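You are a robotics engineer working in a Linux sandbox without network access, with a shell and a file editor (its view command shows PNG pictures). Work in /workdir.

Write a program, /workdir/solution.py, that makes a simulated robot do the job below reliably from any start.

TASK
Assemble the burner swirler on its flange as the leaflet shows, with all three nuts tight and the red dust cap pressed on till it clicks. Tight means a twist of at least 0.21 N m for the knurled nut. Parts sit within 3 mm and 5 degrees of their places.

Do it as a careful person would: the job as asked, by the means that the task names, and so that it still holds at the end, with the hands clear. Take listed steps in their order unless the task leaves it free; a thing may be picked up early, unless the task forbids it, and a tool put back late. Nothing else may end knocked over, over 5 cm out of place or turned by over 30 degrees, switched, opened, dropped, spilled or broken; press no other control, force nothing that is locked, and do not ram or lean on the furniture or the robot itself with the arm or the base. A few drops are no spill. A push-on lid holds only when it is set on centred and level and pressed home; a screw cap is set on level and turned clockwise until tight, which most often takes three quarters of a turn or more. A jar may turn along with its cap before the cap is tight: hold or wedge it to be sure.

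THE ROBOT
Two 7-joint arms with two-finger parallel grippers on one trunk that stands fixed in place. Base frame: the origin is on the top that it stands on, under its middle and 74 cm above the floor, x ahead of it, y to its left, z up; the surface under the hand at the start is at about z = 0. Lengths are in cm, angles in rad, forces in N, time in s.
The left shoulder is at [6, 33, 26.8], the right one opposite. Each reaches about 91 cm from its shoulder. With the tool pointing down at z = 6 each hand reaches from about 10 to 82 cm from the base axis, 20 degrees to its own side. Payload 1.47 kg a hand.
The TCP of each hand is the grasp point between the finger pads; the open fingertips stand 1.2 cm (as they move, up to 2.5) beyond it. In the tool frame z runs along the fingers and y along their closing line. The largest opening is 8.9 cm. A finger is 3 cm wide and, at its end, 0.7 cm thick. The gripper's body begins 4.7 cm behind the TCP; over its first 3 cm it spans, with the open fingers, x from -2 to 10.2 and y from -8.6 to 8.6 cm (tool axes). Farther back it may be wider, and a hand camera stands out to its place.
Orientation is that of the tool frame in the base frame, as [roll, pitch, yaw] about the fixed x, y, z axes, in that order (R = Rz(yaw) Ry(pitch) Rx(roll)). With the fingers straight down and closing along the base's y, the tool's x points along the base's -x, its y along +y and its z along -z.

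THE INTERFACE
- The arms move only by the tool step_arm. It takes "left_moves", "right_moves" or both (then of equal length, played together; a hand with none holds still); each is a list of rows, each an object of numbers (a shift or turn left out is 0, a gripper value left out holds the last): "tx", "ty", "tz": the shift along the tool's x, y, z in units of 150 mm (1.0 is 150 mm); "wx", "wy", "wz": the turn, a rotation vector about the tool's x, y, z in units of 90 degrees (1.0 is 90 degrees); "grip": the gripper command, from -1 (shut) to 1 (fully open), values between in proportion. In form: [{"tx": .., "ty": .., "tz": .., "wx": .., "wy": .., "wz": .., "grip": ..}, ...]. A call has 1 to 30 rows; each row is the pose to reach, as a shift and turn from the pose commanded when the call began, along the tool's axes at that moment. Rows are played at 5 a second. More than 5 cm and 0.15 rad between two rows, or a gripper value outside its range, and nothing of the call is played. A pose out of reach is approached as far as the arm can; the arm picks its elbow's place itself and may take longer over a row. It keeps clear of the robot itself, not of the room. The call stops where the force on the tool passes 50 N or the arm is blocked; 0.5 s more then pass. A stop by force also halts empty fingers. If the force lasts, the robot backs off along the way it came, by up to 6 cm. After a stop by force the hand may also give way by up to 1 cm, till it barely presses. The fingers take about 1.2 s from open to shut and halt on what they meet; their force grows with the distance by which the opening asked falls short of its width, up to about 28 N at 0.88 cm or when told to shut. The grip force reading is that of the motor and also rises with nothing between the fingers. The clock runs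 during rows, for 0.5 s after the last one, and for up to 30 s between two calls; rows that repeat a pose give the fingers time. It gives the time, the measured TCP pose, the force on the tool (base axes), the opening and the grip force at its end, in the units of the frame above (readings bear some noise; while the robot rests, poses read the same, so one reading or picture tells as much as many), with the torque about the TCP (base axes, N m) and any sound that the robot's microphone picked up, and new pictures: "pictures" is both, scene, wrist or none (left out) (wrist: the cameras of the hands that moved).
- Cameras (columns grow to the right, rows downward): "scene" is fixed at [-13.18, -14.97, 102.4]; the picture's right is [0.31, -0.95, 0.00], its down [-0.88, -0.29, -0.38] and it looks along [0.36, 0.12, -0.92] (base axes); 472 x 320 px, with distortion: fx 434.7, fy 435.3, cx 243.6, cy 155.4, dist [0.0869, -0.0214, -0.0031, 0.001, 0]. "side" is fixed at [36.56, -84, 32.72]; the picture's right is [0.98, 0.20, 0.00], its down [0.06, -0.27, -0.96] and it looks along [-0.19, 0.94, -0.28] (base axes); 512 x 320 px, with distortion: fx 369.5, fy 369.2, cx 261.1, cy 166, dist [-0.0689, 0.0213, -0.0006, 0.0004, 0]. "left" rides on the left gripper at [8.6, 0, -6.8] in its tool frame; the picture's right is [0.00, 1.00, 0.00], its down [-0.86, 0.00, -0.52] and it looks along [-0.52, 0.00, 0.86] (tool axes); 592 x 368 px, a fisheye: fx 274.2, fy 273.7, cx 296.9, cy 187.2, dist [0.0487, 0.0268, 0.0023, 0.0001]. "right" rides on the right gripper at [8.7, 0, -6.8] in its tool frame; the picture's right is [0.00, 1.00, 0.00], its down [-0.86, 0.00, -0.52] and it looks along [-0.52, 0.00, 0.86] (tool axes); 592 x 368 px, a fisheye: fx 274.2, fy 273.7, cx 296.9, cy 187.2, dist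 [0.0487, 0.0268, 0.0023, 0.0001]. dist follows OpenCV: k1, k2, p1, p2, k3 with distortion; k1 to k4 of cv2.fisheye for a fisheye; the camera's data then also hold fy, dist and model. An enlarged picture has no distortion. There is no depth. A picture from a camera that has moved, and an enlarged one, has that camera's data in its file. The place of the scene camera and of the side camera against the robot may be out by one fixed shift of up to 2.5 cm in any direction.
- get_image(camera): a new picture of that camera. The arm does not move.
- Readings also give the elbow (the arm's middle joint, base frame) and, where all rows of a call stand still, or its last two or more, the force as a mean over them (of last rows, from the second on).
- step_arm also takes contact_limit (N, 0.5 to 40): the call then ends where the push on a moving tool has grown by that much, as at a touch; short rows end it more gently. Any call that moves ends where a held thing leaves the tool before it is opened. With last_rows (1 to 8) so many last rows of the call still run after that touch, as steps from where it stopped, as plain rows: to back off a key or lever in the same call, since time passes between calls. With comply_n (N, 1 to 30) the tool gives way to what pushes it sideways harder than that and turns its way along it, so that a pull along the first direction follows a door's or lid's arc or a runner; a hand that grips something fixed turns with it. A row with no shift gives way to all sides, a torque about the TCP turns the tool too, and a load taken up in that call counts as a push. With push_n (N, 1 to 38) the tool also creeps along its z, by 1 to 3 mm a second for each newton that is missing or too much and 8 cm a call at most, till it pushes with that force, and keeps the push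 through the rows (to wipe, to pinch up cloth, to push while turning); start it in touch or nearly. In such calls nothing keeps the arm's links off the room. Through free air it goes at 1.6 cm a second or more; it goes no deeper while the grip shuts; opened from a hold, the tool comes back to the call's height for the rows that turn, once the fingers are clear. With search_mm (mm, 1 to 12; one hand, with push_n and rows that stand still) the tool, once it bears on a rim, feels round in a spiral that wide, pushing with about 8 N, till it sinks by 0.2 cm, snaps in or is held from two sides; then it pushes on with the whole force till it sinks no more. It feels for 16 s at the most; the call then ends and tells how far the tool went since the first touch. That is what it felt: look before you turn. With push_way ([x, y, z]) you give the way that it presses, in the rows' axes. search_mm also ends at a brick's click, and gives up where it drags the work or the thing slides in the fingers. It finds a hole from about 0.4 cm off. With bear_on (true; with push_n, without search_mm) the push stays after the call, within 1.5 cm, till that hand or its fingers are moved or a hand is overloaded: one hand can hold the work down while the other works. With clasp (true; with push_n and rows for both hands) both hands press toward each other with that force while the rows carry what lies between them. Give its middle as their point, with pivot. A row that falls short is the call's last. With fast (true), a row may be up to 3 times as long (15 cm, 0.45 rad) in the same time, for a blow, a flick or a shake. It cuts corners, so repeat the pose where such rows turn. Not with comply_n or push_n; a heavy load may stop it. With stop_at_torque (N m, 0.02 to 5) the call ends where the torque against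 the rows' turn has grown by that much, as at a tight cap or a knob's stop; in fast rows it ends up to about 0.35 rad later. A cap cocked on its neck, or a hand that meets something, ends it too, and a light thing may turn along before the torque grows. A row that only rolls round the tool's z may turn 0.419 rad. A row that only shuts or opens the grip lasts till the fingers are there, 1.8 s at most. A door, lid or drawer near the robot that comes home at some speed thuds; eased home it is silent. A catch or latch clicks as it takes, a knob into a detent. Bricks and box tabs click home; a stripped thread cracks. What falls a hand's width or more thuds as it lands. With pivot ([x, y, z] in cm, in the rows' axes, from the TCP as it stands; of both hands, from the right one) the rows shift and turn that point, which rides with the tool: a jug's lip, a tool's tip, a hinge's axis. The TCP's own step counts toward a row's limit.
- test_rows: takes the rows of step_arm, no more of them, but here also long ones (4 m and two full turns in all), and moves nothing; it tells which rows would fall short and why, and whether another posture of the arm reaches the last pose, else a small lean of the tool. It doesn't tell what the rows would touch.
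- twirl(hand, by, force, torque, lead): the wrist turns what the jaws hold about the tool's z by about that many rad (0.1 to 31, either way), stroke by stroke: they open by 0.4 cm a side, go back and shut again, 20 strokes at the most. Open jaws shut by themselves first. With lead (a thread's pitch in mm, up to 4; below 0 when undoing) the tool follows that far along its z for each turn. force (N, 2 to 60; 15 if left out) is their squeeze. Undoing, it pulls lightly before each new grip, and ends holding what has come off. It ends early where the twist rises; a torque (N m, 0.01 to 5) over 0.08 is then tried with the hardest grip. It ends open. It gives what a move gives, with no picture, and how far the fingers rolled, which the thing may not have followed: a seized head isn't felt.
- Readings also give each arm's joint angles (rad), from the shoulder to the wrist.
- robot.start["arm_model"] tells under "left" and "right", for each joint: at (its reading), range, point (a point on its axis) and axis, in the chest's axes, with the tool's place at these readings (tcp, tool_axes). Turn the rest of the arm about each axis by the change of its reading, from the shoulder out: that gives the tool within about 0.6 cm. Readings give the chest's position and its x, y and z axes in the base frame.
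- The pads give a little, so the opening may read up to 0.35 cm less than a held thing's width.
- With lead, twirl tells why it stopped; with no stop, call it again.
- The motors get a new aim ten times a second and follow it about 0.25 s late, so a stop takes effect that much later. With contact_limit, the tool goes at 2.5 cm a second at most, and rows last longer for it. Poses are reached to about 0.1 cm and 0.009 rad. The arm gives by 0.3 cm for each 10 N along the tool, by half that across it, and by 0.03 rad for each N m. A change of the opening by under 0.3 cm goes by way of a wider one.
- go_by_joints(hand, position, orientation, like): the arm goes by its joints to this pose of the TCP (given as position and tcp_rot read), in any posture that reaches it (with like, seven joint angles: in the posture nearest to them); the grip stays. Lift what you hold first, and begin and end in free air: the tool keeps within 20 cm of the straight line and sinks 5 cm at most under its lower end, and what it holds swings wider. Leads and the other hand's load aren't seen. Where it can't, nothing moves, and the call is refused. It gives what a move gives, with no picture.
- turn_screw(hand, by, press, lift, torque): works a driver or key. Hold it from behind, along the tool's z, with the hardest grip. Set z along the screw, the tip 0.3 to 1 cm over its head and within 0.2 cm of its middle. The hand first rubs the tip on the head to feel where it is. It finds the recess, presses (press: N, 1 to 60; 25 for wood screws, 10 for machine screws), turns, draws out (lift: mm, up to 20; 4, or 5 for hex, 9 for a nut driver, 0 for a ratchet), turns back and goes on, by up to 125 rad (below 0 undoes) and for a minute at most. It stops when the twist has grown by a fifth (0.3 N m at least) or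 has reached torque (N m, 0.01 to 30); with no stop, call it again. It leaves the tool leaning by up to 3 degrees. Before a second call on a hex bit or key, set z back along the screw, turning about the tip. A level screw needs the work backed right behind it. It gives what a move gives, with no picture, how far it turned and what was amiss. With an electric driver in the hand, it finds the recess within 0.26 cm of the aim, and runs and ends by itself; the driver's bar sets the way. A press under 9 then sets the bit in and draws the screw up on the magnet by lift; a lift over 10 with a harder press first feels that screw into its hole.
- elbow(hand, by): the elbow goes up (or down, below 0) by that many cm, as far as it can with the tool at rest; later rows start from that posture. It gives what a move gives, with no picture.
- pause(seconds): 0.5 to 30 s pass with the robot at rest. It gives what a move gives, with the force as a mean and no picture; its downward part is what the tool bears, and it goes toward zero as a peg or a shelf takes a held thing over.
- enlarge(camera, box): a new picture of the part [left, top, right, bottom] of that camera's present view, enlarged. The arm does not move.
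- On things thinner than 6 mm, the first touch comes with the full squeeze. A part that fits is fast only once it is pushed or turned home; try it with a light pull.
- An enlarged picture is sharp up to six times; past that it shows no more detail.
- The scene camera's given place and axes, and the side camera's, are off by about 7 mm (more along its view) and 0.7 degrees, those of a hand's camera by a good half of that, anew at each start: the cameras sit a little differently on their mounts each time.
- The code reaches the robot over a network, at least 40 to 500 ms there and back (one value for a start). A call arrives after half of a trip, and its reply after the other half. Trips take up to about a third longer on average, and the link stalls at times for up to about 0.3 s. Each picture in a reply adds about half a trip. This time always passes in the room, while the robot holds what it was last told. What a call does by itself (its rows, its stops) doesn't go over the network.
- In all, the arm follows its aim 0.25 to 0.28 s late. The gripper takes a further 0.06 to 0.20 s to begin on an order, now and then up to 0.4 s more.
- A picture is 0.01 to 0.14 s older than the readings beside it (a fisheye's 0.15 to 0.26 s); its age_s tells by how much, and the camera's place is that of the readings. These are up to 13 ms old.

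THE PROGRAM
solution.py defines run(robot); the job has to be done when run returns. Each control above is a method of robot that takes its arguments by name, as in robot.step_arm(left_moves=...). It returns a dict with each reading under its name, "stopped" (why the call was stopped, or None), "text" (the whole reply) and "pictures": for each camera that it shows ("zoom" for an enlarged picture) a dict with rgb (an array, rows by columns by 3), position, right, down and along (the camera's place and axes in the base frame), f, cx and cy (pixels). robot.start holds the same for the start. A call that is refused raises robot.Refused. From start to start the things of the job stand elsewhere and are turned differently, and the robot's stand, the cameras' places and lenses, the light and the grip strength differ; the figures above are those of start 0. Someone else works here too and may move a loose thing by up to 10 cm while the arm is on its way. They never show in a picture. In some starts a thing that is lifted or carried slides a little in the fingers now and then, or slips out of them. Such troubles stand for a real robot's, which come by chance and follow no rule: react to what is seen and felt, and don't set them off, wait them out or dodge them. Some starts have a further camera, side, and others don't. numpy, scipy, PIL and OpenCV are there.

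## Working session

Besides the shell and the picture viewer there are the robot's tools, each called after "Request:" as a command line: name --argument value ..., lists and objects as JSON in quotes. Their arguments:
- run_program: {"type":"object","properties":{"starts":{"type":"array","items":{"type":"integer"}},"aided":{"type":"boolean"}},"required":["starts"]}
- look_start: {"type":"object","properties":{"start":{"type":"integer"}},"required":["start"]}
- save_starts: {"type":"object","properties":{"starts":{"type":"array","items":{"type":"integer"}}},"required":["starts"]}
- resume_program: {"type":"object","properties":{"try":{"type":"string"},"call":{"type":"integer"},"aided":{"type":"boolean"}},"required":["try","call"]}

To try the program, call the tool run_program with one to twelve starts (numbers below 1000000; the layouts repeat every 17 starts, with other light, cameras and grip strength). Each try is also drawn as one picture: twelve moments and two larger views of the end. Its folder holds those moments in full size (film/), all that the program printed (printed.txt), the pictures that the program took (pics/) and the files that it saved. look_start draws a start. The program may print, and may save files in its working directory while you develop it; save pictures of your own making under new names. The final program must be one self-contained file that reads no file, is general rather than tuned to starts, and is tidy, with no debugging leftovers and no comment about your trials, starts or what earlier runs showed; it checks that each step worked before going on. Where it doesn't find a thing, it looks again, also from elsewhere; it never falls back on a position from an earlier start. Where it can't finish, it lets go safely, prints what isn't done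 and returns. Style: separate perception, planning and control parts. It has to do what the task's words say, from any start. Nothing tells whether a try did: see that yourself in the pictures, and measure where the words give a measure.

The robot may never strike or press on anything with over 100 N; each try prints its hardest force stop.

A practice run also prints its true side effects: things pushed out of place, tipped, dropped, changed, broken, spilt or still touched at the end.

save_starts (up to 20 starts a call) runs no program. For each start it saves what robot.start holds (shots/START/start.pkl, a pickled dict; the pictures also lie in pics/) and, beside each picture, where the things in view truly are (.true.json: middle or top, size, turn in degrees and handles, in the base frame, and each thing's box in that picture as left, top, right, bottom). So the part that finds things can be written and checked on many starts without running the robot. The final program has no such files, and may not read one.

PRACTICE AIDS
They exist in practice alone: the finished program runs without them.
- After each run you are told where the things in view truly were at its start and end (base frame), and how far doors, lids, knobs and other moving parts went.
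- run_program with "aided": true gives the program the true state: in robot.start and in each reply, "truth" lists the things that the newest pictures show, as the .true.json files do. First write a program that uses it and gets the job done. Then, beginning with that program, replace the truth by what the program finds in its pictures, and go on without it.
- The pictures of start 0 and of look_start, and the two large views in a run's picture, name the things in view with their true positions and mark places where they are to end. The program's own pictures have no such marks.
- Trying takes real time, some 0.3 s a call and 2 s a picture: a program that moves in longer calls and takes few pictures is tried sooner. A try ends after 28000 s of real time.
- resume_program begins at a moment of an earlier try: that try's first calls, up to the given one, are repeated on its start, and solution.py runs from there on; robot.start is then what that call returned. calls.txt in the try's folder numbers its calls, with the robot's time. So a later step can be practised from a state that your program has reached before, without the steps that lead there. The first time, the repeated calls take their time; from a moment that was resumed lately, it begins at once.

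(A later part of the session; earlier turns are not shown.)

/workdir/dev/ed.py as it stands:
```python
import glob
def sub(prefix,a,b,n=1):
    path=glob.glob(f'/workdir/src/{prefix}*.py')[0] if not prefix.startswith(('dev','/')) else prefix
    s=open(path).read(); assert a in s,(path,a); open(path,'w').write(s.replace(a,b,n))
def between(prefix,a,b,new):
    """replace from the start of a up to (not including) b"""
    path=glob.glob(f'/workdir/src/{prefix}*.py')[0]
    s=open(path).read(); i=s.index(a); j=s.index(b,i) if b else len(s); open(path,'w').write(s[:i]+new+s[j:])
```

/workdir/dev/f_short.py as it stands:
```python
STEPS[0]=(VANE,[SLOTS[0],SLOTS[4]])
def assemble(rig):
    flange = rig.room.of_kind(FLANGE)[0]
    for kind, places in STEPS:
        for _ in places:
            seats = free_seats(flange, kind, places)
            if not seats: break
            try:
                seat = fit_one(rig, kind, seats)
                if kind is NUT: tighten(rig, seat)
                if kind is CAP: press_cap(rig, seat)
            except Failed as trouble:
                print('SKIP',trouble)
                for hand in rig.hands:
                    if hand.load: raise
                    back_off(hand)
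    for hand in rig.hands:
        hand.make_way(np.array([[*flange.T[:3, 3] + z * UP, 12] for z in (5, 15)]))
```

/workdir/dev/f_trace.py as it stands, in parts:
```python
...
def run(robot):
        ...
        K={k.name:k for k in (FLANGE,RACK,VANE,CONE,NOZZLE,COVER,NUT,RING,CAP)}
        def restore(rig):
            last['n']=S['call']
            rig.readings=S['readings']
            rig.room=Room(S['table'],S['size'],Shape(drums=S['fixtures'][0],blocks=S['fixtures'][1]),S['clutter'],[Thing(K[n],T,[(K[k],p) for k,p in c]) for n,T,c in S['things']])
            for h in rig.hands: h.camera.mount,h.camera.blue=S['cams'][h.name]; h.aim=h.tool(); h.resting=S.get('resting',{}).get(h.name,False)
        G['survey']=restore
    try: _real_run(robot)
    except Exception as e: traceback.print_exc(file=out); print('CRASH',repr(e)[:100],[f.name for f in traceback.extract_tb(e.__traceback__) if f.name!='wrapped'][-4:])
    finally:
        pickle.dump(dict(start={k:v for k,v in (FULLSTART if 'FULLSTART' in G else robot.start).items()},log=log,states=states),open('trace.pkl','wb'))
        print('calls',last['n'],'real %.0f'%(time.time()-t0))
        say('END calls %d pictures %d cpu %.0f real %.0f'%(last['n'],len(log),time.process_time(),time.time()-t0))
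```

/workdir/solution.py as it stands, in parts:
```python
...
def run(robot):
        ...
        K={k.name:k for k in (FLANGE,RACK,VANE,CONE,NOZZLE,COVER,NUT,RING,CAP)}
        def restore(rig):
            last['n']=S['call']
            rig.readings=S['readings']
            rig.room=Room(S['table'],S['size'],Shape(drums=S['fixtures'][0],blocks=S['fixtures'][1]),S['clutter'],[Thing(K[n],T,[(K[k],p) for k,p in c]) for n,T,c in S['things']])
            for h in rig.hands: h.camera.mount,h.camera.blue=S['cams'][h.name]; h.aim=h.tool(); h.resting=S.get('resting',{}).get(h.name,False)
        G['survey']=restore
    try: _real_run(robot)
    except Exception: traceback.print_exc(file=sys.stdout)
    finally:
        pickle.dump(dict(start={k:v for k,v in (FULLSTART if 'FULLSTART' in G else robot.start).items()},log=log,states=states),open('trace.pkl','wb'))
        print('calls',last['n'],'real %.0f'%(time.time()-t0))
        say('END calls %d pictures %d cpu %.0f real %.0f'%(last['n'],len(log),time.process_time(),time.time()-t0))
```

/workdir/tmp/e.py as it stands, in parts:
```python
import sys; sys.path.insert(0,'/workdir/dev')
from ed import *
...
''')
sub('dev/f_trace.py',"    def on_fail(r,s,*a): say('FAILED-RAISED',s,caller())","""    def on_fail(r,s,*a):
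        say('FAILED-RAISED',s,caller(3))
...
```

Request:
run_program --starts '[0,1,2,3,5,7,10,13]' --aided true

```text
start 0: the program ran to its end; ended at 645 s after 419 calls; force stops 0; side effects: none; picture: runs/024_start0/film.png
truly, at the start (base frame, cm): burner flange middle [18.9, 6.2, 3.5], turned 82.0 degrees; swirl vane middle [22.5, 35.7, 3.2], turned 0.0 degrees; swirl vane middle [22.5, 32.1, 3.2], turned 0.0 degrees; swirl vane middle [22.5, 28.5, 3.2], turned 0.0 degrees; swirl vane middle [22.5, 24.9, 3.2], turned 0.0 degrees; swirl vane middle [22.5, 21.3, 3.2], turned 0.0 degrees; swirl vane middle [17.1, 33.9, 3.2], turned 0.0 degrees; swirl vane middle [17.1, 30.3, 3.2], turned 0.0 degrees; swirl vane middle [17.1, 26.7, 3.2], turned 0.0 degrees; swirl vane middle [17.1, 23.1, 3.2], turned 0.0 degrees; hub cone middle [30.0, 27.7, 1.6], turned -17.0 degrees; fuel nozzle middle [15.9, 49.0, 1.6], turned -150.0 degrees; outlet cover middle [23.0, -16.9, 2.0], turned -88.0 degrees; copper seal ring middle [1.7, 23.7, 0.5], turned -18.0 degrees; knurled nut middle [1.6, -18.8, 0.8], turned 71.0 degrees; knurled nut middle [15.0, -31.4, 0.8], turned 96.0 degrees
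truly, at the end (base frame, cm): burner flange middle [18.9, 6.2, 3.5], turned 82.0 degrees; swirl vane middle [22.5, 35.7, 3.2], turned 0.0 degrees; swirl vane middle [22.5, 32.1, 3.2], turned 0.0 degrees; swirl vane middle [22.5, 28.5, 3.2], turned 0.0 degrees; swirl vane middle [18.3, 1.1, 3.0], turned -56.0 degrees; swirl vane middle [17.7, 11.3, 3.0], turned 142.0 degrees; swirl vane middle [17.1, 33.9, 3.2], turned 0.0 degrees; swirl vane middle [17.1, 30.3, 3.2], turned 0.0 degrees; swirl vane middle [17.1, 26.7, 3.2], turned 0.0 degrees; swirl vane middle [17.1, 23.1, 3.2], turned 0.0 degrees; hub cone middle [18.9, 6.3, 2.6], turned 25.0 degrees; fuel nozzle middle [18.9, 6.3, 4.6], turned 91.0 degrees; outlet cover middle [19.7, 7.0, 6.9], turned -38.0 degrees; copper seal ring middle [1.7, 23.7, 0.5], turned -18.0 degrees; knurled nut middle [22.0, -1.1, 6.4], turned 71.0 degrees; knurled nut middle [15.0, -31.4, 0.8], turned 96.0 degrees
Traceback (most recent call last):
  File "solution.py", line 1833, in run
    try: _real_run(robot)
         ~~~~~~~~~^^^^^^^
  File "solution.py", line 1721, in run
    assemble(rig)
    ~~~~~~~~^^^^^
  File "solution.py", line 1735, in assemble
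    if kind is NUT: tighten(rig, seat)
                    ~~~~~~~^^^^^^^^^^^
  File "solution.py", line 1632, in tighten
    if stroke(2 * roll, 0.41, 0.12):
       ~~~~~~^^^^^^^^^^^^^^^^^^^^^^
  File "solution.py", line 1622, in stroke
    turn_nut(hand, -roll - wrap(yaw_of(low) - yaw_of(hand.aim)), 0.41, hand.aim[2, 3] - low[2, 3])
    ~~~~~~~~^^^^^^^^^^^^^^^^^^^^^^^^^^^^^^^^^^^^^^^^^^^^^^^^^^^^^^^^^^^^^^^^^^^^^^^^^^^^^^^^^^^^^^
  File "solution.py", line 1763, in wrapped
    r=real(*a,**k); after(r,*a,**k); return r
  File "solution.py", line 1610, in turn_nut
    stopped = hand.play([row((0, 0, drop * i / count), (0, 0, angle * i / count)) for i in range(1, count + 1)], **options)["stopped"]
              ~~~~~~~~~^^^^^^^^^^^^^^^^^^^^^^^^^^^^^^^^^^^^^^^^^^^^^^^^^^^^^^^^^^^^^^^^^^^^^^^^^^^^^^^^^^^^^^^^^^^^^^^^^^^^
  File "solution.py", line 1277, in play
    reply = self.rig.call("step_arm", **{f"{self.name}_moves": rows}, **options)
  File "solution.py", line 1763, in wrapped
    r=real(*a,**k); after(r,*a,**k); return r
  File "solution.py", line 1170, in call
    reply = getattr(self.robot, control)(**arguments)
Refused: row 1 steps farther than a row can; nothing moved
calls 417 real 673

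start 1: the program ran to its end; ended at 698 s after 423 calls; force stops 0; side effects: none; picture: runs/024_start1/film.png
truly, at the start (base frame, cm): burner flange middle [36.1, 14.5, 3.5], turned -133.0 degrees; swirl vane middle [61.5, 38.1, 3.2], turned -36.0 degrees; swirl vane middle [59.4, 35.2, 3.2], turned -36.0 degrees; swirl vane middle [57.3, 32.3, 3.2], turned -36.0 degrees; swirl vane middle [55.1, 29.4, 3.2], turned -36.0 degrees; swirl vane middle [53.0, 26.5, 3.2], turned -36.0 degrees; swirl vane middle [56.1, 39.8, 3.2], turned -36.0 degrees; swirl vane middle [54.0, 36.9, 3.2], turned -36.0 degrees; swirl vane middle [51.8, 34.0, 3.2], turned -36.0 degrees; swirl vane middle [49.7, 31.1, 3.2], turned -36.0 degrees; hub cone middle [49.0, 48.4, 1.6], turned 81.0 degrees; fuel nozzle middle [43.2, 25.9, 1.6], turned -67.0 degrees; outlet cover middle [22.4, -1.3, 2.0], turned 138.0 degrees; copper seal ring middle [67.9, 55.8, 0.5], turned 32.0 degrees; knurled nut middle [5.7, -9.9, 0.8], turned 157.0 degrees; knurled nut middle [17.0, 22.4, 0.8], turned -113.0 degrees
truly, at the end (base frame, cm): burner flange middle [36.1, 14.5, 3.5], turned -133.0 degrees; swirl vane middle [61.5, 38.1, 3.2], turned -36.0 degrees; swirl vane middle [59.4, 35.2, 3.2], turned -36.0 degrees; swirl vane middle [57.3, 32.3, 3.2], turned -36.0 degrees; swirl vane middle [55.1, 29.4, 3.2], turned -36.0 degrees; swirl vane middle [53.0, 26.5, 3.2], turned -36.0 degrees; swirl vane middle [56.1, 39.8, 3.2], turned -36.0 degrees; swirl vane middle [41.2, 15.2, 3.0], turned -131.0 degrees; swirl vane middle [51.8, 34.0, 3.2], turned -36.0 degrees; swirl vane middle [31.1, 15.7, 3.0], turned -151.0 degrees; hub cone middle [36.2, 14.5, 2.6], turned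 67.0 degrees; fuel nozzle middle [36.2, 14.5, 4.6], turned -101.0 degrees; outlet cover middle [36.9, 13.8, 6.9], turned -134.0 degrees; copper seal ring middle [67.9, 55.8, 0.5], turned 32.0 degrees; knurled nut middle [5.7, -9.9, 0.8], turned 157.0 degrees; knurled nut middle [28.5, 12.2, 6.4], turned -139.0 degrees
Traceback (most recent call last):
  File "solution.py", line 1833, in run
    try: _real_run(robot)
         ~~~~~~~~~^^^^^^^
  File "solution.py", line 1721, in run
    assemble(rig)
    ~~~~~~~~^^^^^
  File "solution.py", line 1735, in assemble
    if kind is NUT: tighten(rig, seat)
                    ~~~~~~~^^^^^^^^^^^
  File "solution.py", line 1632, in tighten
    if stroke(2 * roll, 0.41, 0.12):
       ~~~~~~^^^^^^^^^^^^^^^^^^^^^^
  File "solution.py", line 1622, in stroke
    turn_nut(hand, -roll - wrap(yaw_of(low) - yaw_of(hand.aim)), 0.41, hand.aim[2, 3] - low[2, 3])
    ~~~~~~~~^^^^^^^^^^^^^^^^^^^^^^^^^^^^^^^^^^^^^^^^^^^^^^^^^^^^^^^^^^^^^^^^^^^^^^^^^^^^^^^^^^^^^^
  File "solution.py", line 1763, in wrapped
    r=real(*a,**k); after(r,*a,**k); return r
  File "solution.py", line 1610, in turn_nut
    stopped = hand.play([row((0, 0, drop * i / count), (0, 0, angle * i / count)) for i in range(1, count + 1)], **options)["stopped"]
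              ~~~~~~~~~^^^^^^^^^^^^^^^^^^^^^^^^^^^^^^^^^^^^^^^^^^^^^^^^^^^^^^^^^^^^^^^^^^^^^^^^^^^^^^^^^^^^^^^^^^^^^^^^^^^^
  File "solution.py", line 1277, in play
    reply = self.rig.call("step_arm", **{f"{self.name}_moves": rows}, **options)
  File "solution.py", line 1763, in wrapped
    r=real(*a,**k); after(r,*a,**k); return r
  File "solution.py", line 1170, in call
    reply = getattr(self.robot, control)(**arguments)
Refused: row 2 steps farther than a row can; nothing moved
calls 422 real 701

start 2: the program ran to its end; ended at 821 s after 481 calls; force stops 0; side effects: bs nut2 is still touched; picture: runs/024_start2/film.png
truly, at the start (base frame, cm): burner flange middle [31.0, 19.7, 3.5], turned 177.0 degrees; swirl vane middle [25.8, 49.0, 3.2], turned 17.0 degrees; swirl vane middle [26.8, 45.5, 3.2], turned 17.0 degrees; swirl vane middle [27.9, 42.1, 3.2], turned 17.0 degrees; swirl vane middle [28.9, 38.6, 3.2], turned 17.0 degrees; swirl vane middle [30.0, 35.2, 3.2], turned 17.0 degrees; swirl vane middle [21.1, 45.7, 3.2], turned 17.0 degrees; swirl vane middle [22.2, 42.2, 3.2], turned 17.0 degrees; swirl vane middle [23.2, 38.8, 3.2], turned 17.0 degrees; swirl vane middle [24.3, 35.4, 3.2], turned 17.0 degrees; hub cone middle [4.7, 45.3, 1.6], turned 145.0 degrees; fuel nozzle middle [20.6, 77.4, 1.6], turned 156.0 degrees; outlet cover middle [22.5, -1.5, 2.0], turned -12.0 degrees; copper seal ring middle [31.0, 62.3, 0.5], turned -150.0 degrees; knurled nut middle [9.8, 24.9, 0.8], turned -155.0 degrees; knurled nut middle [41.3, 4.3, 0.8], turned 57.0 degrees
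truly, at the end (base frame, cm): burner flange middle [30.9, 18.0, 3.5], turned 174.0 degrees; swirl vane middle [25.8, 49.0, 3.2], turned 17.0 degrees; swirl vane middle [26.8, 45.5, 3.2], turned 17.0 degrees; swirl vane middle [27.9, 42.1, 3.2], turned 17.0 degrees; swirl vane middle [28.9, 38.6, 3.2], turned 17.0 degrees; swirl vane middle [27.6, 13.7, 3.0], turned -85.0 degrees; swirl vane middle [21.1, 45.7, 3.2], turned 17.0 degrees; swirl vane middle [22.2, 42.2, 3.2], turned 17.0 degrees; swirl vane middle [23.2, 38.8, 3.2], turned 17.0 degrees; swirl vane middle [32.0, 22.9, 3.0], turned -65.0 degrees; hub cone middle [7.4, 40.8, 1.6], turned -99.0 degrees; fuel nozzle middle [30.9, 17.9, 3.6], turned 167.0 degrees; outlet cover middle [31.8, 18.1, 6.6], turned 34.0 degrees; copper seal ring middle [31.0, 62.3, 0.5], turned -150.0 degrees; knurled nut middle [9.8, 24.9, 0.8], turned -155.0 degrees; knurled nut middle [37.3, 7.2, 0.8], turned -134.0 degrees
SKIP the vane does not sit in its place
the hub cone has left the fingers; looking for it
the hub cone is not where it was; looking for it
SKIP no hand can bring the hub cone to its place
the flange is not where it was; looking for it
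SKIP the nut is not between the fingers
the flange is not where it was; looking for it
the flange is not where it was; looking for it
the flange is not where it was; looking for it
the flange is not where it was; looking for it
the flange is not where it was; looking for it
the flange is not where it was; looking for it
SKIP the nut could not be fitted
Not done: the nut could not be fitted.
calls 481 real 830

start 3: the program ran to its end; ended at 1200 s after 743 calls; force stops 0; side effects: none; picture: runs/024_start3/film.png
truly, at the start (base frame, cm): burner flange middle [30.4, 15.8, 3.5], turned -82.0 degrees; swirl vane middle [30.1, 46.2, 3.2], turned 32.0 degrees; swirl vane middle [32.0, 43.2, 3.2], turned 32.0 degrees; swirl vane middle [33.9, 40.1, 3.2], turned 32.0 degrees; swirl vane middle [35.8, 37.1, 3.2], turned 32.0 degrees; swirl vane middle [37.7, 34.0, 3.2], turned 32.0 degrees; swirl vane middle [26.4, 41.8, 3.2], turned 32.0 degrees; swirl vane middle [28.3, 38.8, 3.2], turned 32.0 degrees; swirl vane middle [30.3, 35.7, 3.2], turned 32.0 degrees; swirl vane middle [32.2, 32.7, 3.2], turned 32.0 degrees; hub cone middle [37.3, 59.5, 1.6], turned -9.0 degrees; fuel nozzle middle [16.7, 28.9, 1.6], turned -170.0 degrees; outlet cover middle [43.5, -9.9, 2.0], turned 178.0 degrees; copper seal ring middle [14.1, 47.5, 0.5], turned 52.0 degrees; knurled nut middle [31.4, 1.5, 0.8], turned -165.0 degrees; knurled nut middle [50.0, -31.8, 0.8], turned -119.0 degrees
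truly, at the end (base frame, cm): burner flange middle [30.5, 15.9, 3.5], turned -83.0 degrees; swirl vane middle [30.1, 46.2, 3.2], turned 32.0 degrees; swirl vane middle [32.0, 43.2, 3.2], turned 32.0 degrees; swirl vane middle [33.9, 40.1, 3.2], turned 32.0 degrees; swirl vane middle [26.4, 12.7, 3.0], turned -102.0 degrees; swirl vane middle [33.2, 20.3, 3.0], turned -82.0 degrees; swirl vane middle [26.4, 41.8, 3.2], turned 32.0 degrees; swirl vane middle [28.3, 38.8, 3.2], turned 32.0 degrees; swirl vane middle [30.3, 35.7, 3.2], turned 32.0 degrees; swirl vane middle [32.2, 32.7, 3.2], turned 32.0 degrees; hub cone middle [30.5, 15.9, 2.6], turned 28.0 degrees; fuel nozzle middle [30.5, 15.9, 4.6], turned -154.0 degrees; outlet cover middle [30.2, 14.9, 6.9], turned 157.0 degrees; copper seal ring middle [30.6, 15.9, 5.9], turned -45.0 degrees; knurled nut middle [27.4, 8.5, 6.4], turned 171.0 degrees; knurled nut middle [38.4, 16.9, 6.4], turned -69.0 degrees
calls 743 real 1161

start 5: the program ran to its end; ended at 962 s after 543 calls; force stops 0; side effects: none; picture: runs/024_start5/film.png
truly, at the start (base frame, cm): burner flange middle [31.2, 15.1, 3.5], turned 88.0 degrees; swirl vane middle [21.8, 49.0, 3.2], turned 25.0 degrees; swirl vane middle [23.3, 45.8, 3.2], turned 25.0 degrees; swirl vane middle [24.8, 42.5, 3.2], turned 25.0 degrees; swirl vane middle [26.3, 39.2, 3.2], turned 25.0 degrees; swirl vane middle [27.9, 36.0, 3.2], turned 25.0 degrees; swirl vane middle [17.7, 45.1, 3.2], turned 25.0 degrees; swirl vane middle [19.2, 41.9, 3.2], turned 25.0 degrees; swirl vane middle [20.7, 38.6, 3.2], turned 25.0 degrees; swirl vane middle [22.2, 35.3, 3.2], turned 25.0 degrees; hub cone middle [23.3, 60.0, 1.6], turned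 63.0 degrees; fuel nozzle middle [44.1, 37.7, 1.6], turned -162.0 degrees; outlet cover middle [45.9, -10.0, 2.0], turned 59.0 degrees; copper seal ring middle [44.3, 55.7, 0.5], turned -173.0 degrees; knurled nut middle [21.7, -3.1, 0.8], turned 127.0 degrees; knurled nut middle [30.1, -34.8, 0.8], turned 23.0 degrees
truly, at the end (base frame, cm): burner flange middle [31.2, 15.1, 3.5], turned 88.0 degrees; swirl vane middle [31.2, 9.9, 3.0], turned -50.0 degrees; swirl vane middle [23.3, 45.8, 3.2], turned 25.0 degrees; swirl vane middle [24.8, 42.5, 3.2], turned 25.0 degrees; swirl vane middle [26.3, 39.2, 3.2], turned 25.0 degrees; swirl vane middle [27.9, 36.0, 3.2], turned 25.0 degrees; swirl vane middle [17.7, 45.1, 3.2], turned 25.0 degrees; swirl vane middle [19.2, 41.9, 3.2], turned 25.0 degrees; swirl vane middle [20.7, 38.6, 3.2], turned 25.0 degrees; swirl vane middle [29.5, 20.0, 3.0], turned -30.0 degrees; hub cone middle [31.2, 15.1, 2.6], turned -27.0 degrees; fuel nozzle middle [31.1, 15.1, 4.6], turned 107.0 degrees; outlet cover middle [30.1, 15.3, 6.9], turned 88.0 degrees; copper seal ring middle [44.3, 55.7, 0.5], turned -173.0 degrees; knurled nut middle [35.0, 8.1, 6.4], turned 52.0 degrees; knurled nut middle [23.2, 15.4, 7.2], turned 88.0 degrees
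Traceback (most recent call last):
  File "solution.py", line 1833, in run
    try: _real_run(robot)
         ~~~~~~~~~^^^^^^^
  File "solution.py", line 1721, in run
    assemble(rig)
    ~~~~~~~~^^^^^
  File "solution.py", line 1735, in assemble
    if kind is NUT: tighten(rig, seat)
                    ~~~~~~~^^^^^^^^^^^
  File "solution.py", line 1632, in tighten
    if stroke(2 * roll, 0.41, 0.12):
       ~~~~~~^^^^^^^^^^^^^^^^^^^^^^
  File "solution.py", line 1622, in stroke
    turn_nut(hand, -roll - wrap(yaw_of(low) - yaw_of(hand.aim)), 0.41, hand.aim[2, 3] - low[2, 3])
    ~~~~~~~~^^^^^^^^^^^^^^^^^^^^^^^^^^^^^^^^^^^^^^^^^^^^^^^^^^^^^^^^^^^^^^^^^^^^^^^^^^^^^^^^^^^^^^
  File "solution.py", line 1763, in wrapped
    r=real(*a,**k); after(r,*a,**k); return r
  File "solution.py", line 1610, in turn_nut
    stopped = hand.play([row((0, 0, drop * i / count), (0, 0, angle * i / count)) for i in range(1, count + 1)], **options)["stopped"]
              ~~~~~~~~~^^^^^^^^^^^^^^^^^^^^^^^^^^^^^^^^^^^^^^^^^^^^^^^^^^^^^^^^^^^^^^^^^^^^^^^^^^^^^^^^^^^^^^^^^^^^^^^^^^^^
  File "solution.py", line 1277, in play
    reply = self.rig.call("step_arm", **{f"{self.name}_moves": rows}, **options)
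  File "solution.py", line 1763, in wrapped
    r=real(*a,**k); after(r,*a,**k); return r
  File "solution.py", line 1170, in call
    reply = getattr(self.robot, control)(**arguments)
Refused: row 1 steps farther than a row can; nothing moved
calls 542 real 899

start 7: the program ran to its end; ended at 910 s after 626 calls; force stops 0; side effects: none; picture: runs/024_start7/film.png
truly, at the start (base frame, cm): burner flange middle [24.9, 17.0, 3.5], turned -94.0 degrees; swirl vane middle [22.5, 45.7, 3.2], turned 0.0 degrees; swirl vane middle [22.5, 42.1, 3.2], turned 0.0 degrees; swirl vane middle [22.5, 38.5, 3.2], turned 0.0 degrees; swirl vane middle [22.5, 34.9, 3.2], turned 0.0 degrees; swirl vane middle [22.5, 31.3, 3.2], turned 0.0 degrees; swirl vane middle [17.1, 43.9, 3.2], turned 0.0 degrees; swirl vane middle [17.1, 40.3, 3.2], turned 0.0 degrees; swirl vane middle [17.1, 36.7, 3.2], turned 0.0 degrees; swirl vane middle [17.1, 33.1, 3.2], turned 0.0 degrees; hub cone middle [27.0, 55.0, 1.6], turned 29.0 degrees; fuel nozzle middle [29.3, 63.6, 1.6], turned 154.0 degrees; outlet cover middle [22.4, -9.5, 2.0], turned 171.0 degrees; copper seal ring middle [19.4, 53.2, 0.5], turned 22.0 degrees; knurled nut middle [14.9, -26.9, 0.8], turned 1.0 degrees; knurled nut middle [9.4, -19.7, 0.8], turned -82.0 degrees
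truly, at the end (base frame, cm): burner flange middle [24.9, 17.1, 3.5], turned -94.0 degrees; swirl vane middle [22.5, 45.7, 3.2], turned 0.0 degrees; swirl vane middle [22.5, 42.1, 3.2], turned 0.0 degrees; swirl vane middle [22.5, 38.5, 3.2], turned 0.0 degrees; swirl vane middle [19.9, 18.3, 3.0], turned 26.0 degrees; swirl vane middle [29.2, 14.2, 3.0], turned 7.0 degrees; swirl vane middle [17.1, 43.9, 3.2], turned 0.0 degrees; swirl vane middle [17.1, 40.3, 3.2], turned 0.0 degrees; swirl vane middle [17.1, 36.7, 3.2], turned 0.0 degrees; swirl vane middle [17.1, 33.1, 3.2], turned 0.0 degrees; hub cone middle [24.9, 17.1, 2.6], turned -49.0 degrees; fuel nozzle middle [24.9, 17.0, 4.6], turned 30.0 degrees; outlet cover middle [24.4, 16.1, 6.9], turned 146.0 degrees; copper seal ring middle [19.4, 53.2, 0.5], turned 22.0 degrees; knurled nut middle [21.4, 24.3, 7.2], turned -143.0 degrees; knurled nut middle [20.4, 10.5, 6.4], turned 178.0 degrees
the nut is not where it was; looking for it
the nut has left the fingers; looking for it
Traceback (most recent call last):
  File "solution.py", line 1833, in run
    try: _real_run(robot)
         ~~~~~~~~~^^^^^^^
  File "solution.py", line 1721, in run
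    assemble(rig)
    ~~~~~~~~^^^^^
  File "solution.py", line 1735, in assemble
    if kind is NUT: tighten(rig, seat)
                    ~~~~~~~^^^^^^^^^^^
  File "solution.py", line 1632, in tighten
    if stroke(2 * roll, 0.41, 0.12):
       ~~~~~~^^^^^^^^^^^^^^^^^^^^^^
  File "solution.py", line 1622, in stroke
    turn_nut(hand, -roll - wrap(yaw_of(low) - yaw_of(hand.aim)), 0.41, hand.aim[2, 3] - low[2, 3])
    ~~~~~~~~^^^^^^^^^^^^^^^^^^^^^^^^^^^^^^^^^^^^^^^^^^^^^^^^^^^^^^^^^^^^^^^^^^^^^^^^^^^^^^^^^^^^^^
  File "solution.py", line 1763, in wrapped
    r=real(*a,**k); after(r,*a,**k); return r
  File "solution.py", line 1610, in turn_nut
    stopped = hand.play([row((0, 0, drop * i / count), (0, 0, angle * i / count)) for i in range(1, count + 1)], **options)["stopped"]
              ~~~~~~~~~^^^^^^^^^^^^^^^^^^^^^^^^^^^^^^^^^^^^^^^^^^^^^^^^^^^^^^^^^^^^^^^^^^^^^^^^^^^^^^^^^^^^^^^^^^^^^^^^^^^^
  File "solution.py", line 1277, in play
    reply = self.rig.call("step_arm", **{f"{self.name}_moves": rows}, **options)
  File "solution.py", line 1763, in wrapped
    r=real(*a,**k); after(r,*a,**k); return r
  File "solution.py", line 1170, in call
    reply = getattr(self.robot, control)(**arguments)
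Refused: row 1 steps farther than a row can; nothing moved
calls 625 real 910

start 10: the program ran to its end; ended at 643 s after 442 calls; force stops 0; side effects: none; picture: runs/024_start10/film.png
truly, at the start (base frame, cm): burner flange middle [37.1, 15.8, 3.5], turned 49.0 degrees; swirl vane middle [63.5, 29.5, 3.2], turned -60.0 degrees; swirl vane middle [60.4, 27.7, 3.2], turned -60.0 degrees; swirl vane middle [57.3, 25.9, 3.2], turned -60.0 degrees; swirl vane middle [54.1, 24.1, 3.2], turned -60.0 degrees; swirl vane middle [51.0, 22.3, 3.2], turned -60.0 degrees; swirl vane middle [59.2, 33.3, 3.2], turned -60.0 degrees; swirl vane middle [56.1, 31.5, 3.2], turned -60.0 degrees; swirl vane middle [53.0, 29.7, 3.2], turned -60.0 degrees; swirl vane middle [49.9, 27.9, 3.2], turned -60.0 degrees; hub cone middle [37.0, 41.7, 1.6], turned 51.0 degrees; fuel nozzle middle [68.4, 36.9, 1.6], turned 112.0 degrees; outlet cover middle [20.7, 2.0, 2.0], turned -134.0 degrees; copper seal ring middle [61.9, 48.6, 0.5], turned -126.0 degrees; knurled nut middle [7.6, -15.4, 0.8], turned -36.0 degrees; knurled nut middle [15.3, -14.0, 0.8], turned 84.0 degrees
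truly, at the end (base frame, cm): burner flange middle [37.1, 15.8, 3.5], turned 49.0 degrees; swirl vane middle [63.5, 29.5, 3.2], turned -60.0 degrees; swirl vane middle [60.4, 27.7, 3.2], turned -60.0 degrees; swirl vane middle [57.3, 25.9, 3.2], turned -60.0 degrees; swirl vane middle [33.7, 11.8, 3.0], turned -89.0 degrees; swirl vane middle [51.0, 22.3, 3.2], turned -60.0 degrees; swirl vane middle [59.2, 33.3, 3.2], turned -60.0 degrees; swirl vane middle [56.1, 31.5, 3.2], turned -60.0 degrees; swirl vane middle [38.9, 20.6, 3.0], turned 110.0 degrees; swirl vane middle [49.9, 27.9, 3.2], turned -60.0 degrees; hub cone middle [37.1, 15.8, 2.6], turned 82.0 degrees; fuel nozzle middle [37.2, 15.8, 4.6], turned 93.0 degrees; outlet cover middle [38.1, 16.2, 6.9], turned -71.0 degrees; copper seal ring middle [61.9, 48.6, 0.5], turned -126.0 degrees; knurled nut middle [31.1, 21.0, 7.2], turned -31.0 degrees; knurled nut middle [35.5, 7.9, 6.4], turned 140.0 degrees
the hub cone has left the fingers; looking for it
Traceback (most recent call last):
  File "solution.py", line 1833, in run
    try: _real_run(robot)
         ~~~~~~~~~^^^^^^^
  File "solution.py", line 1721, in run
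    assemble(rig)
    ~~~~~~~~^^^^^
  File "solution.py", line 1735, in assemble
    if kind is NUT: tighten(rig, seat)
                    ~~~~~~~^^^^^^^^^^^
  File "solution.py", line 1632, in tighten
    if stroke(2 * roll, 0.41, 0.12):
       ~~~~~~^^^^^^^^^^^^^^^^^^^^^^
  File "solution.py", line 1622, in stroke
    turn_nut(hand, -roll - wrap(yaw_of(low) - yaw_of(hand.aim)), 0.41, hand.aim[2, 3] - low[2, 3])
    ~~~~~~~~^^^^^^^^^^^^^^^^^^^^^^^^^^^^^^^^^^^^^^^^^^^^^^^^^^^^^^^^^^^^^^^^^^^^^^^^^^^^^^^^^^^^^^
  File "solution.py", line 1763, in wrapped
    r=real(*a,**k); after(r,*a,**k); return r
  File "solution.py", line 1610, in turn_nut
    stopped = hand.play([row((0, 0, drop * i / count), (0, 0, angle * i / count)) for i in range(1, count + 1)], **options)["stopped"]
              ~~~~~~~~~^^^^^^^^^^^^^^^^^^^^^^^^^^^^^^^^^^^^^^^^^^^^^^^^^^^^^^^^^^^^^^^^^^^^^^^^^^^^^^^^^^^^^^^^^^^^^^^^^^^^
  File "solution.py", line 1277, in play
    reply = self.rig.call("step_arm", **{f"{self.name}_moves": rows}, **options)
  File "solution.py", line 1763, in wrapped
    r=real(*a,**k); after(r,*a,**k); return r
  File "solution.py", line 1170, in call
    reply = getattr(self.robot, control)(**arguments)
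Refused: row 1 steps farther than a row can; nothing moved
calls 441 real 645

start 13: the program ran to its end; ended at 1173 s after 740 calls; force stops 0; side effects: none; picture: runs/024_start13/film.png
truly, at the start (base frame, cm): burner flange middle [35.2, 16.1, 3.5], turned -133.0 degrees; swirl vane middle [50.6, 40.4, 3.2], turned -50.0 degrees; swirl vane middle [47.8, 38.1, 3.2], turned -50.0 degrees; swirl vane middle [45.1, 35.8, 3.2], turned -50.0 degrees; swirl vane middle [42.3, 33.5, 3.2], turned -50.0 degrees; swirl vane middle [39.6, 31.1, 3.2], turned -50.0 degrees; swirl vane middle [45.7, 43.4, 3.2], turned -50.0 degrees; swirl vane middle [42.9, 41.1, 3.2], turned -50.0 degrees; swirl vane middle [40.2, 38.8, 3.2], turned -50.0 degrees; swirl vane middle [37.4, 36.4, 3.2], turned -50.0 degrees; hub cone middle [63.2, 23.8, 1.6], turned -4.0 degrees; fuel nozzle middle [50.5, 53.7, 1.6], turned 90.0 degrees; outlet cover middle [21.8, -1.2, 2.0], turned 44.0 degrees; copper seal ring middle [74.1, 27.5, 0.5], turned -81.0 degrees; knurled nut middle [9.8, -12.1, 0.8], turned 21.0 degrees; knurled nut middle [13.3, -15.9, 0.8], turned 116.0 degrees
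truly, at the end (base frame, cm): burner flange middle [35.2, 16.1, 3.5], turned -133.0 degrees; swirl vane middle [50.6, 40.4, 3.2], turned -50.0 degrees; swirl vane middle [47.8, 38.1, 3.2], turned -50.0 degrees; swirl vane middle [45.1, 35.8, 3.2], turned -50.0 degrees; swirl vane middle [42.3, 33.5, 3.2], turned -50.0 degrees; swirl vane middle [40.3, 16.9, 3.0], turned -130.0 degrees; swirl vane middle [45.7, 43.4, 3.2], turned -50.0 degrees; swirl vane middle [42.9, 41.1, 3.2], turned -50.0 degrees; swirl vane middle [40.2, 38.8, 3.2], turned -50.0 degrees; swirl vane middle [30.1, 17.2, 3.0], turned -151.0 degrees; hub cone middle [35.2, 16.2, 2.6], turned -16.0 degrees; fuel nozzle middle [35.2, 16.2, 4.6], turned 11.0 degrees; outlet cover middle [35.5, 17.3, 6.9], turned -13.0 degrees; copper seal ring middle [35.2, 16.3, 5.9], turned -29.0 degrees; knurled nut middle [41.1, 10.7, 6.4], turned 91.0 degrees; knurled nut middle [37.0, 23.9, 6.4], turned 175.0 degrees
the cover is not where it was; looking for it
calls 740 real 1202
```

```bash
cd /workdir
python3 - <<'EOF'
import sys; sys.path.insert(0,'/workdir/dev')
from ed import *
sub('dev/f_trace.py',"except Exception: traceback.print_exc(file=sys.stdout)","except Exception as e: traceback.print_exc(file=out); print('CRASH',repr(e)[:100],[f.name for f in traceback.extract_tb(e.__traceback__) if f.name!='wrapped'][-4:])")
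EOF
sed -n '/== cover/,$p' runs/024_start3/trace.txt | cut -c1-135 | awk '/== tighten/{n++} n<2 || /== copper/{p=1} n==2&&!r{p=0} /== copper/{r=1;p=1} p' | sed 's/stopped in row.*//'
```

```text
 373.8 == cover: right at [43.56 -8.64] tilt 0 heading 57 cost 0.8 0.7 call 213
 381.7   see #51 sight/come_down q=0.88 d=[-0.06 -0.15  0.  ] yaw 0.002 lean 0.000
 386.4   see #52 sight/come_down q=0.83 d=[0.01 0.04 0.  ] yaw 0.000 lean 0.000
 391.0   centred [-0.   -0.08] calls 3
 394.0   come_down by -3.71 limit 5 -> ok [43.51 -8.7   3.58] F [-0.2  1.4 -0.3]
 395.9   shut 4.38 27.7
 397.2   see #53 take/fit_one q=0.64 d=[ 0.05 -0.02  0.  ] yaw -0.000 lean 0.000
 405.6   see #54 sight_load/line_up q=0.80 d=[0.   0.05 0.08] yaw -0.000 lean 0.008
 405.6   see #54 sight/line_up q=0.73 d=[0.14 0.06 0.  ] yaw 0.000 lean 0.000
 410.9   see #55 sight_load/line_up q=0.77 d=[-0. -0.  0.] yaw -0.001 lean 0.003
 410.9   see #55 sight/line_up q=0.88 d=[0.02 0.02 0.  ] yaw 0.000 lean 0.000
 414.0   centred [-0.02 -0.01] calls 2
 416.0   push_home by -2.70 limit 5 -> stop [30.57 15.84 10.48] F [-0.5  0.2 -2.3]
 420.5 STOPPED step_arm 
 420.5   felt (2, 9) [30.62 15.86  8.52] [-1.6 -0.3 -3.2] 
 421.8   home over 0.06 off [0.08 0.05] F [ 0.7 -0.5 -2.7] w 4.38
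 426.1   see #56 check_seated/put q=0.91 d=[0.05 0.06 0.03] yaw -0.022 lean 0.008
 426.1 == nut: right at [31.5  1.4] tilt 0 heading 45 cost 0.6 0.6 call 247
 432.2   see #57 sight/come_down q=1.00 d=[-0.14  0.07  0.  ] yaw 0.000 lean 0.000
 436.5   see #58 sight/come_down q=0.99 d=[0.03 0.02 0.  ] yaw 0.000 lean 0.000
 439.4   centred [ 0.03 -0.05] calls 2
 441.6   come_down by -2.14 limit 5 -> ok [31.43  1.47  3.04] F [ 0.3 -0.7 -0.6]
 443.0   shut 2.75 28.1
 444.3   see #59 take/fit_one q=0.95 d=[ 0.01 -0.04  0.  ] yaw 0.000 lean 0.000
 450.4   see #60 sight_load/line_up q=1.00 d=[-0.01  0.01 -0.01] yaw -0.000 lean 0.007
 450.4   see #60 sight/line_up q=0.82 d=[0.03 0.   0.  ] yaw -0.022 lean 0.000
 454.8   see #61 sight_load/line_up q=0.96 d=[-0.   -0.01 -0.01] yaw 0.000 lean 0.005
 454.8   see #61 sight/line_up q=0.99 d=[0.01 0.02 0.  ] yaw 0.003 lean 0.000
 454.8   centred [0.03 0.02] calls 0
 458.0   push_home by -1.25 limit 5 -> stop [27.42  8.46  9.41] F [ 0.4  0.2 -0.3]
 459.4   home over -0.10 off [-0.07 -0.05] F [-0.1 -0.1  1.1] w 2.75
 463.2   see #62 check_seated/put q=0.98 d=[0.02 0.04 0.12] yaw 0.000 lean 0.022
 463.2 == tighten: right roll 1.6 cost 0.7 call 274
 467.9   see #63 sight/come_down q=0.95 d=[-0.05 -0.    0.  ] yaw 0.000 lean 0.000
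 472.2   see #64 sight/come_down q=0.98 d=[ 0.05 -0.01  0.  ] yaw -0.005 lean 0.000
 472.2   centred [-0.03  0.01] calls 0
 474.9   come_down by -2.16 limit 5 -> ok [27.41  8.44  9.46] F [-0.6  0.3  0.3]
 484.2   stroke 3.28/0.41 lim 0.12 turned 3.28  [27.37  8.45  8.55] F [-3.8  0.3 -0.3] M 0.01 w 2.73
 496.2   stroke 3.28/0.41 lim 0.12 turned 3.28  [27.36  8.45  8.57] F [-2.3 -1.8  3.5] M -0.03 w 2.74
 509.3   stroke 3.28/0.41 lim 0.12 turned 3.28  [27.36  8.48  8.61] F [-2.7 -3.6  2.9] M 0.01 w 2.77
 518.6   stroke 3.28/0.41 lim 0.12 turned 3.28  [27.36  8.46  8.57] F [-3.6 -1.3  0.3] M 0.04 w 2.77
 527.5   stroke 3.28/0.41 lim 0.12 turned 3.28  [27.38  8.45  8.58] F [-3.3 -1.3  1.2] M 0.02 w 2.81
 536.5   stroke 3.28/0.41 lim 0.12 turned 3.28  [27.37  8.47  8.53] F [-2.4  1.1 -0.3] M 0.03 w 2.80
 549.0   stroke 3.28/0.41 lim 0.12 turned 3.28  [27.39  8.45  8.58] F [-1.3  1.6 -0.2] M 0.04 w 2.73
 561.2   stroke 3.28/0.41 lim 0.12 turned 3.29  [27.4   8.38  8.58] F [ 1.6 -2.4  0.9] M 0.01 w 2.80
 574.0   stroke 3.28/0.41 lim 0.12 turned 3.28  [27.35  8.48  8.47] F [-4.1 -0.5  0.3] M 0.00 w 2.75
 583.5   stroke 3.28/0.41 lim 0.12 turned 3.28  [27.38  8.47  8.58] F [-3.6 -0.2  1.9] M 0.04 w 2.76
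 595.0   stroke 3.28/0.41 lim 0.12 turned 3.28  [27.42  8.44  8.53] F [-2.7 -2.   1.5] M 0.06 w 2.80
 603.4   stroke 3.28/0.41 lim 0.12 turned 1.81 STOP [27.47  8.47  8.59] F [3.  1.3 0.1] M -0.03 w 2.72
 613.8   stroke 1.64/0.41 lim 0.32 turned 1.28 STOP [27.4   8.45  8.56] F [-1.2  0.2  0.3] M -0.10 w 2.81
 620.9   stroke 1.64/0.41 lim 0.32 turned 0.90 STOP [27.39  8.56  8.57] F [-1.9  1.4  0.4] M -0.12 w 2.78
 630.8   stroke 0.60/0.03 lim 0.23 turned 0.02 STOP [27.39  8.46  8.51] F [-2.6 -0.6 -0.1] M -0.15 w 2.76
 636.7   see #65 check_seated/tighten q=0.96 d=[0.01 0.02 0.06] yaw 0.000 lean 0.036
 636.7 == nut: right at [ 50.1 -31.6] tilt 0 heading 0 cost 0.7 0.7 call 385
 642.7   see #66 sight/come_down q=1.00 d=[-0.06 -0.23  0.  ] yaw 0.000 lean 0.000
 646.9   see #67 sight/come_down q=0.96 d=[-0.01 -0.01  0.  ] yaw 0.000 lean 0.000
 650.8   centred [-0.08  0.09] calls 3
 653.0   come_down by -2.20 limit 5 -> ok [ 50.02 -31.87   2.89] F [0.1 0.6 0.6]
 654.6   shut 2.77 27.7
 656.0   see #68 take/fit_one q=0.95 d=[ 0.   -0.03  0.  ] yaw 0.000 lean 0.000
 664.8   see #69 sight_load/line_up q=1.00 d=[-0.01  0.01  0.01] yaw 0.000 lean 0.009
 664.8   see #69 sight/line_up q=0.93 d=[-0.08  0.05  0.  ] yaw -0.002 lean 0.000
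 670.0   see #70 sight_load/line_up q=1.00 d=[ 0.    0.01 -0.  ] yaw 0.000 lean 0.003
 670.0   see #70 sight/line_up q=0.91 d=[0.09 0.29 0.  ] yaw -0.038 lean 0.000
 674.1   centred [0.02 0.03] calls 3
 676.2   push_home by -1.27 limit 5 -> stop [38.51 16.88  9.84] F [-0.3 -0.2  0.9]
 680.4 STOPPED step_arm 
 680.4   felt (2, 9) [38.38 16.87  9.3 ] [-0.4  1.2  0.1] 
 681.6   home over -0.07 off [-0.13  0.01] F [0.1 0.8 0.3] w 2.77
 685.6   see #71 check_seated/put q=0.99 d=[-0.11  0.07  0.  ] yaw -0.000 lean 0.014
1085.1 == copper ring: left at [14.1 47.3] tilt -12 heading 68 cost 3.6 0.6 call 671
1094.1   see #84 sight/come_down q=0.97 d=[0.03 0.16 0.  ] yaw 0.000 lean 0.000
1098.4   see #85 sight/come_down q=0.76 d=[0.01 0.01 0.  ] yaw 0.000 lean 0.000
1102.3   centred [ 0.04 -0.02] calls 3
1104.1   come_down by -1.72 limit 5 -> ok [13.92 46.98  2.62] F [-0.1 -0.1 -0.1]
1106.2   shut 5.6 26.8
1107.4   see #86 take/fit_one q=0.76 d=[0.01 0.   0.  ] yaw 0.000 lean 0.000
1114.8   see #87 sight_load/line_up q=0.90 d=[-0.01  0.01  0.04] yaw 0.000 lean 0.014
1114.8   see #87 sight/line_up q=0.67 d=[-0.73 -0.58  0.  ] yaw -0.107 lean 0.000
1119.4   see #88 sight_load/line_up q=0.91 d=[ 0.    0.02 -0.01] yaw 0.000 lean 0.009
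1119.4   see #88 sight/line_up q=0.93 d=[-0.05  0.05  0.  ] yaw -0.003 lean 0.000
1123.5   centred [-0.05  0.03] calls 3
1126.6   push_home by -4.21 limit 5 -> stop [30.02 16.23 10.55] F [ 1.8 -3.2 -1.4]
1131.7 STOPPED step_arm 
1131.7   felt (2, 9) [30.15 16.13  8.  ] [0.1 0.  0.5] 
1133.0   home over 0.02 off [ 0.18 -0.11] F [-0.6 -0.3 -0.6] w 5.6
1137.4   see #89 check_seated/put q=1.00 d=[ 0.16 -0.09  0.06] yaw -0.000 lean 0.009
1137.4 == dust cap: right at [ 40.2 -36.4] tilt 0 heading 90 cost 2.1 0.7 call 705
1145.2   see #90 sight/come_down q=1.00 d=[0.05 0.15 0.  ] yaw 0.000 lean 0.000
1149.5   see #91 sight/come_down q=0.83 d=[-0.    0.01  0.  ] yaw 0.000 lean 0.000
1149.5   centred [0.02 0.02] calls 0
1152.2   come_down by -2.37 limit 5 -> ok [ 40.26 -36.22   2.48] F [-0.2 -0.5 -0.3]
1154.3   shut 5.13 27.2
1155.6   see #92 take/fit_one q=0.72 d=[0.02 0.01 0.  ] yaw 0.000 lean 0.000
1165.9   see #93 sight_load/line_up q=1.00 d=[ 0.02 -0.    0.06] yaw -0.000 lean 0.012
1165.9   see #93 sight/line_up q=0.79 d=[ 0.07 -0.06  0.  ] yaw -0.017 lean 0.000
1170.5   see #94 sight_load/line_up q=0.97 d=[ 0.01  0.   -0.01] yaw -0.000 lean 0.008
1170.5   see #94 sight/line_up q=0.93 d=[ 0.03 -0.03  0.  ] yaw 0.001 lean 0.000
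1173.6   centred [0.04 0.03] calls 2
1176.4   push_home by -1.86 limit 5 -> ok [30.5  15.9  10.29] F [ 0.2 -0.3  3.2]
1177.7   home over 0.09 off [-0.09  0.05] F [1.3 0.4 3.7] w 5.13
1181.5   see #95 check_seated/put q=1.00 d=[-0.07  0.03  0.08] yaw 0.000 lean 0.017
1184.4   shut 0.0 22.0
1193.8 HEARD snap step_arm call 738
1193.8   press_cap by -2.56 limit 25 -> stop [30.64 16.01 11.79] F [-5.  -7.9 18. ]
1197.5   see #96 check_seated/press_cap q=0.98 d=[-0.05  0.02  0.04] yaw 0.000 lean 0.023
1200.3 END calls 743 pictures 97 cpu 68 real 1161
```

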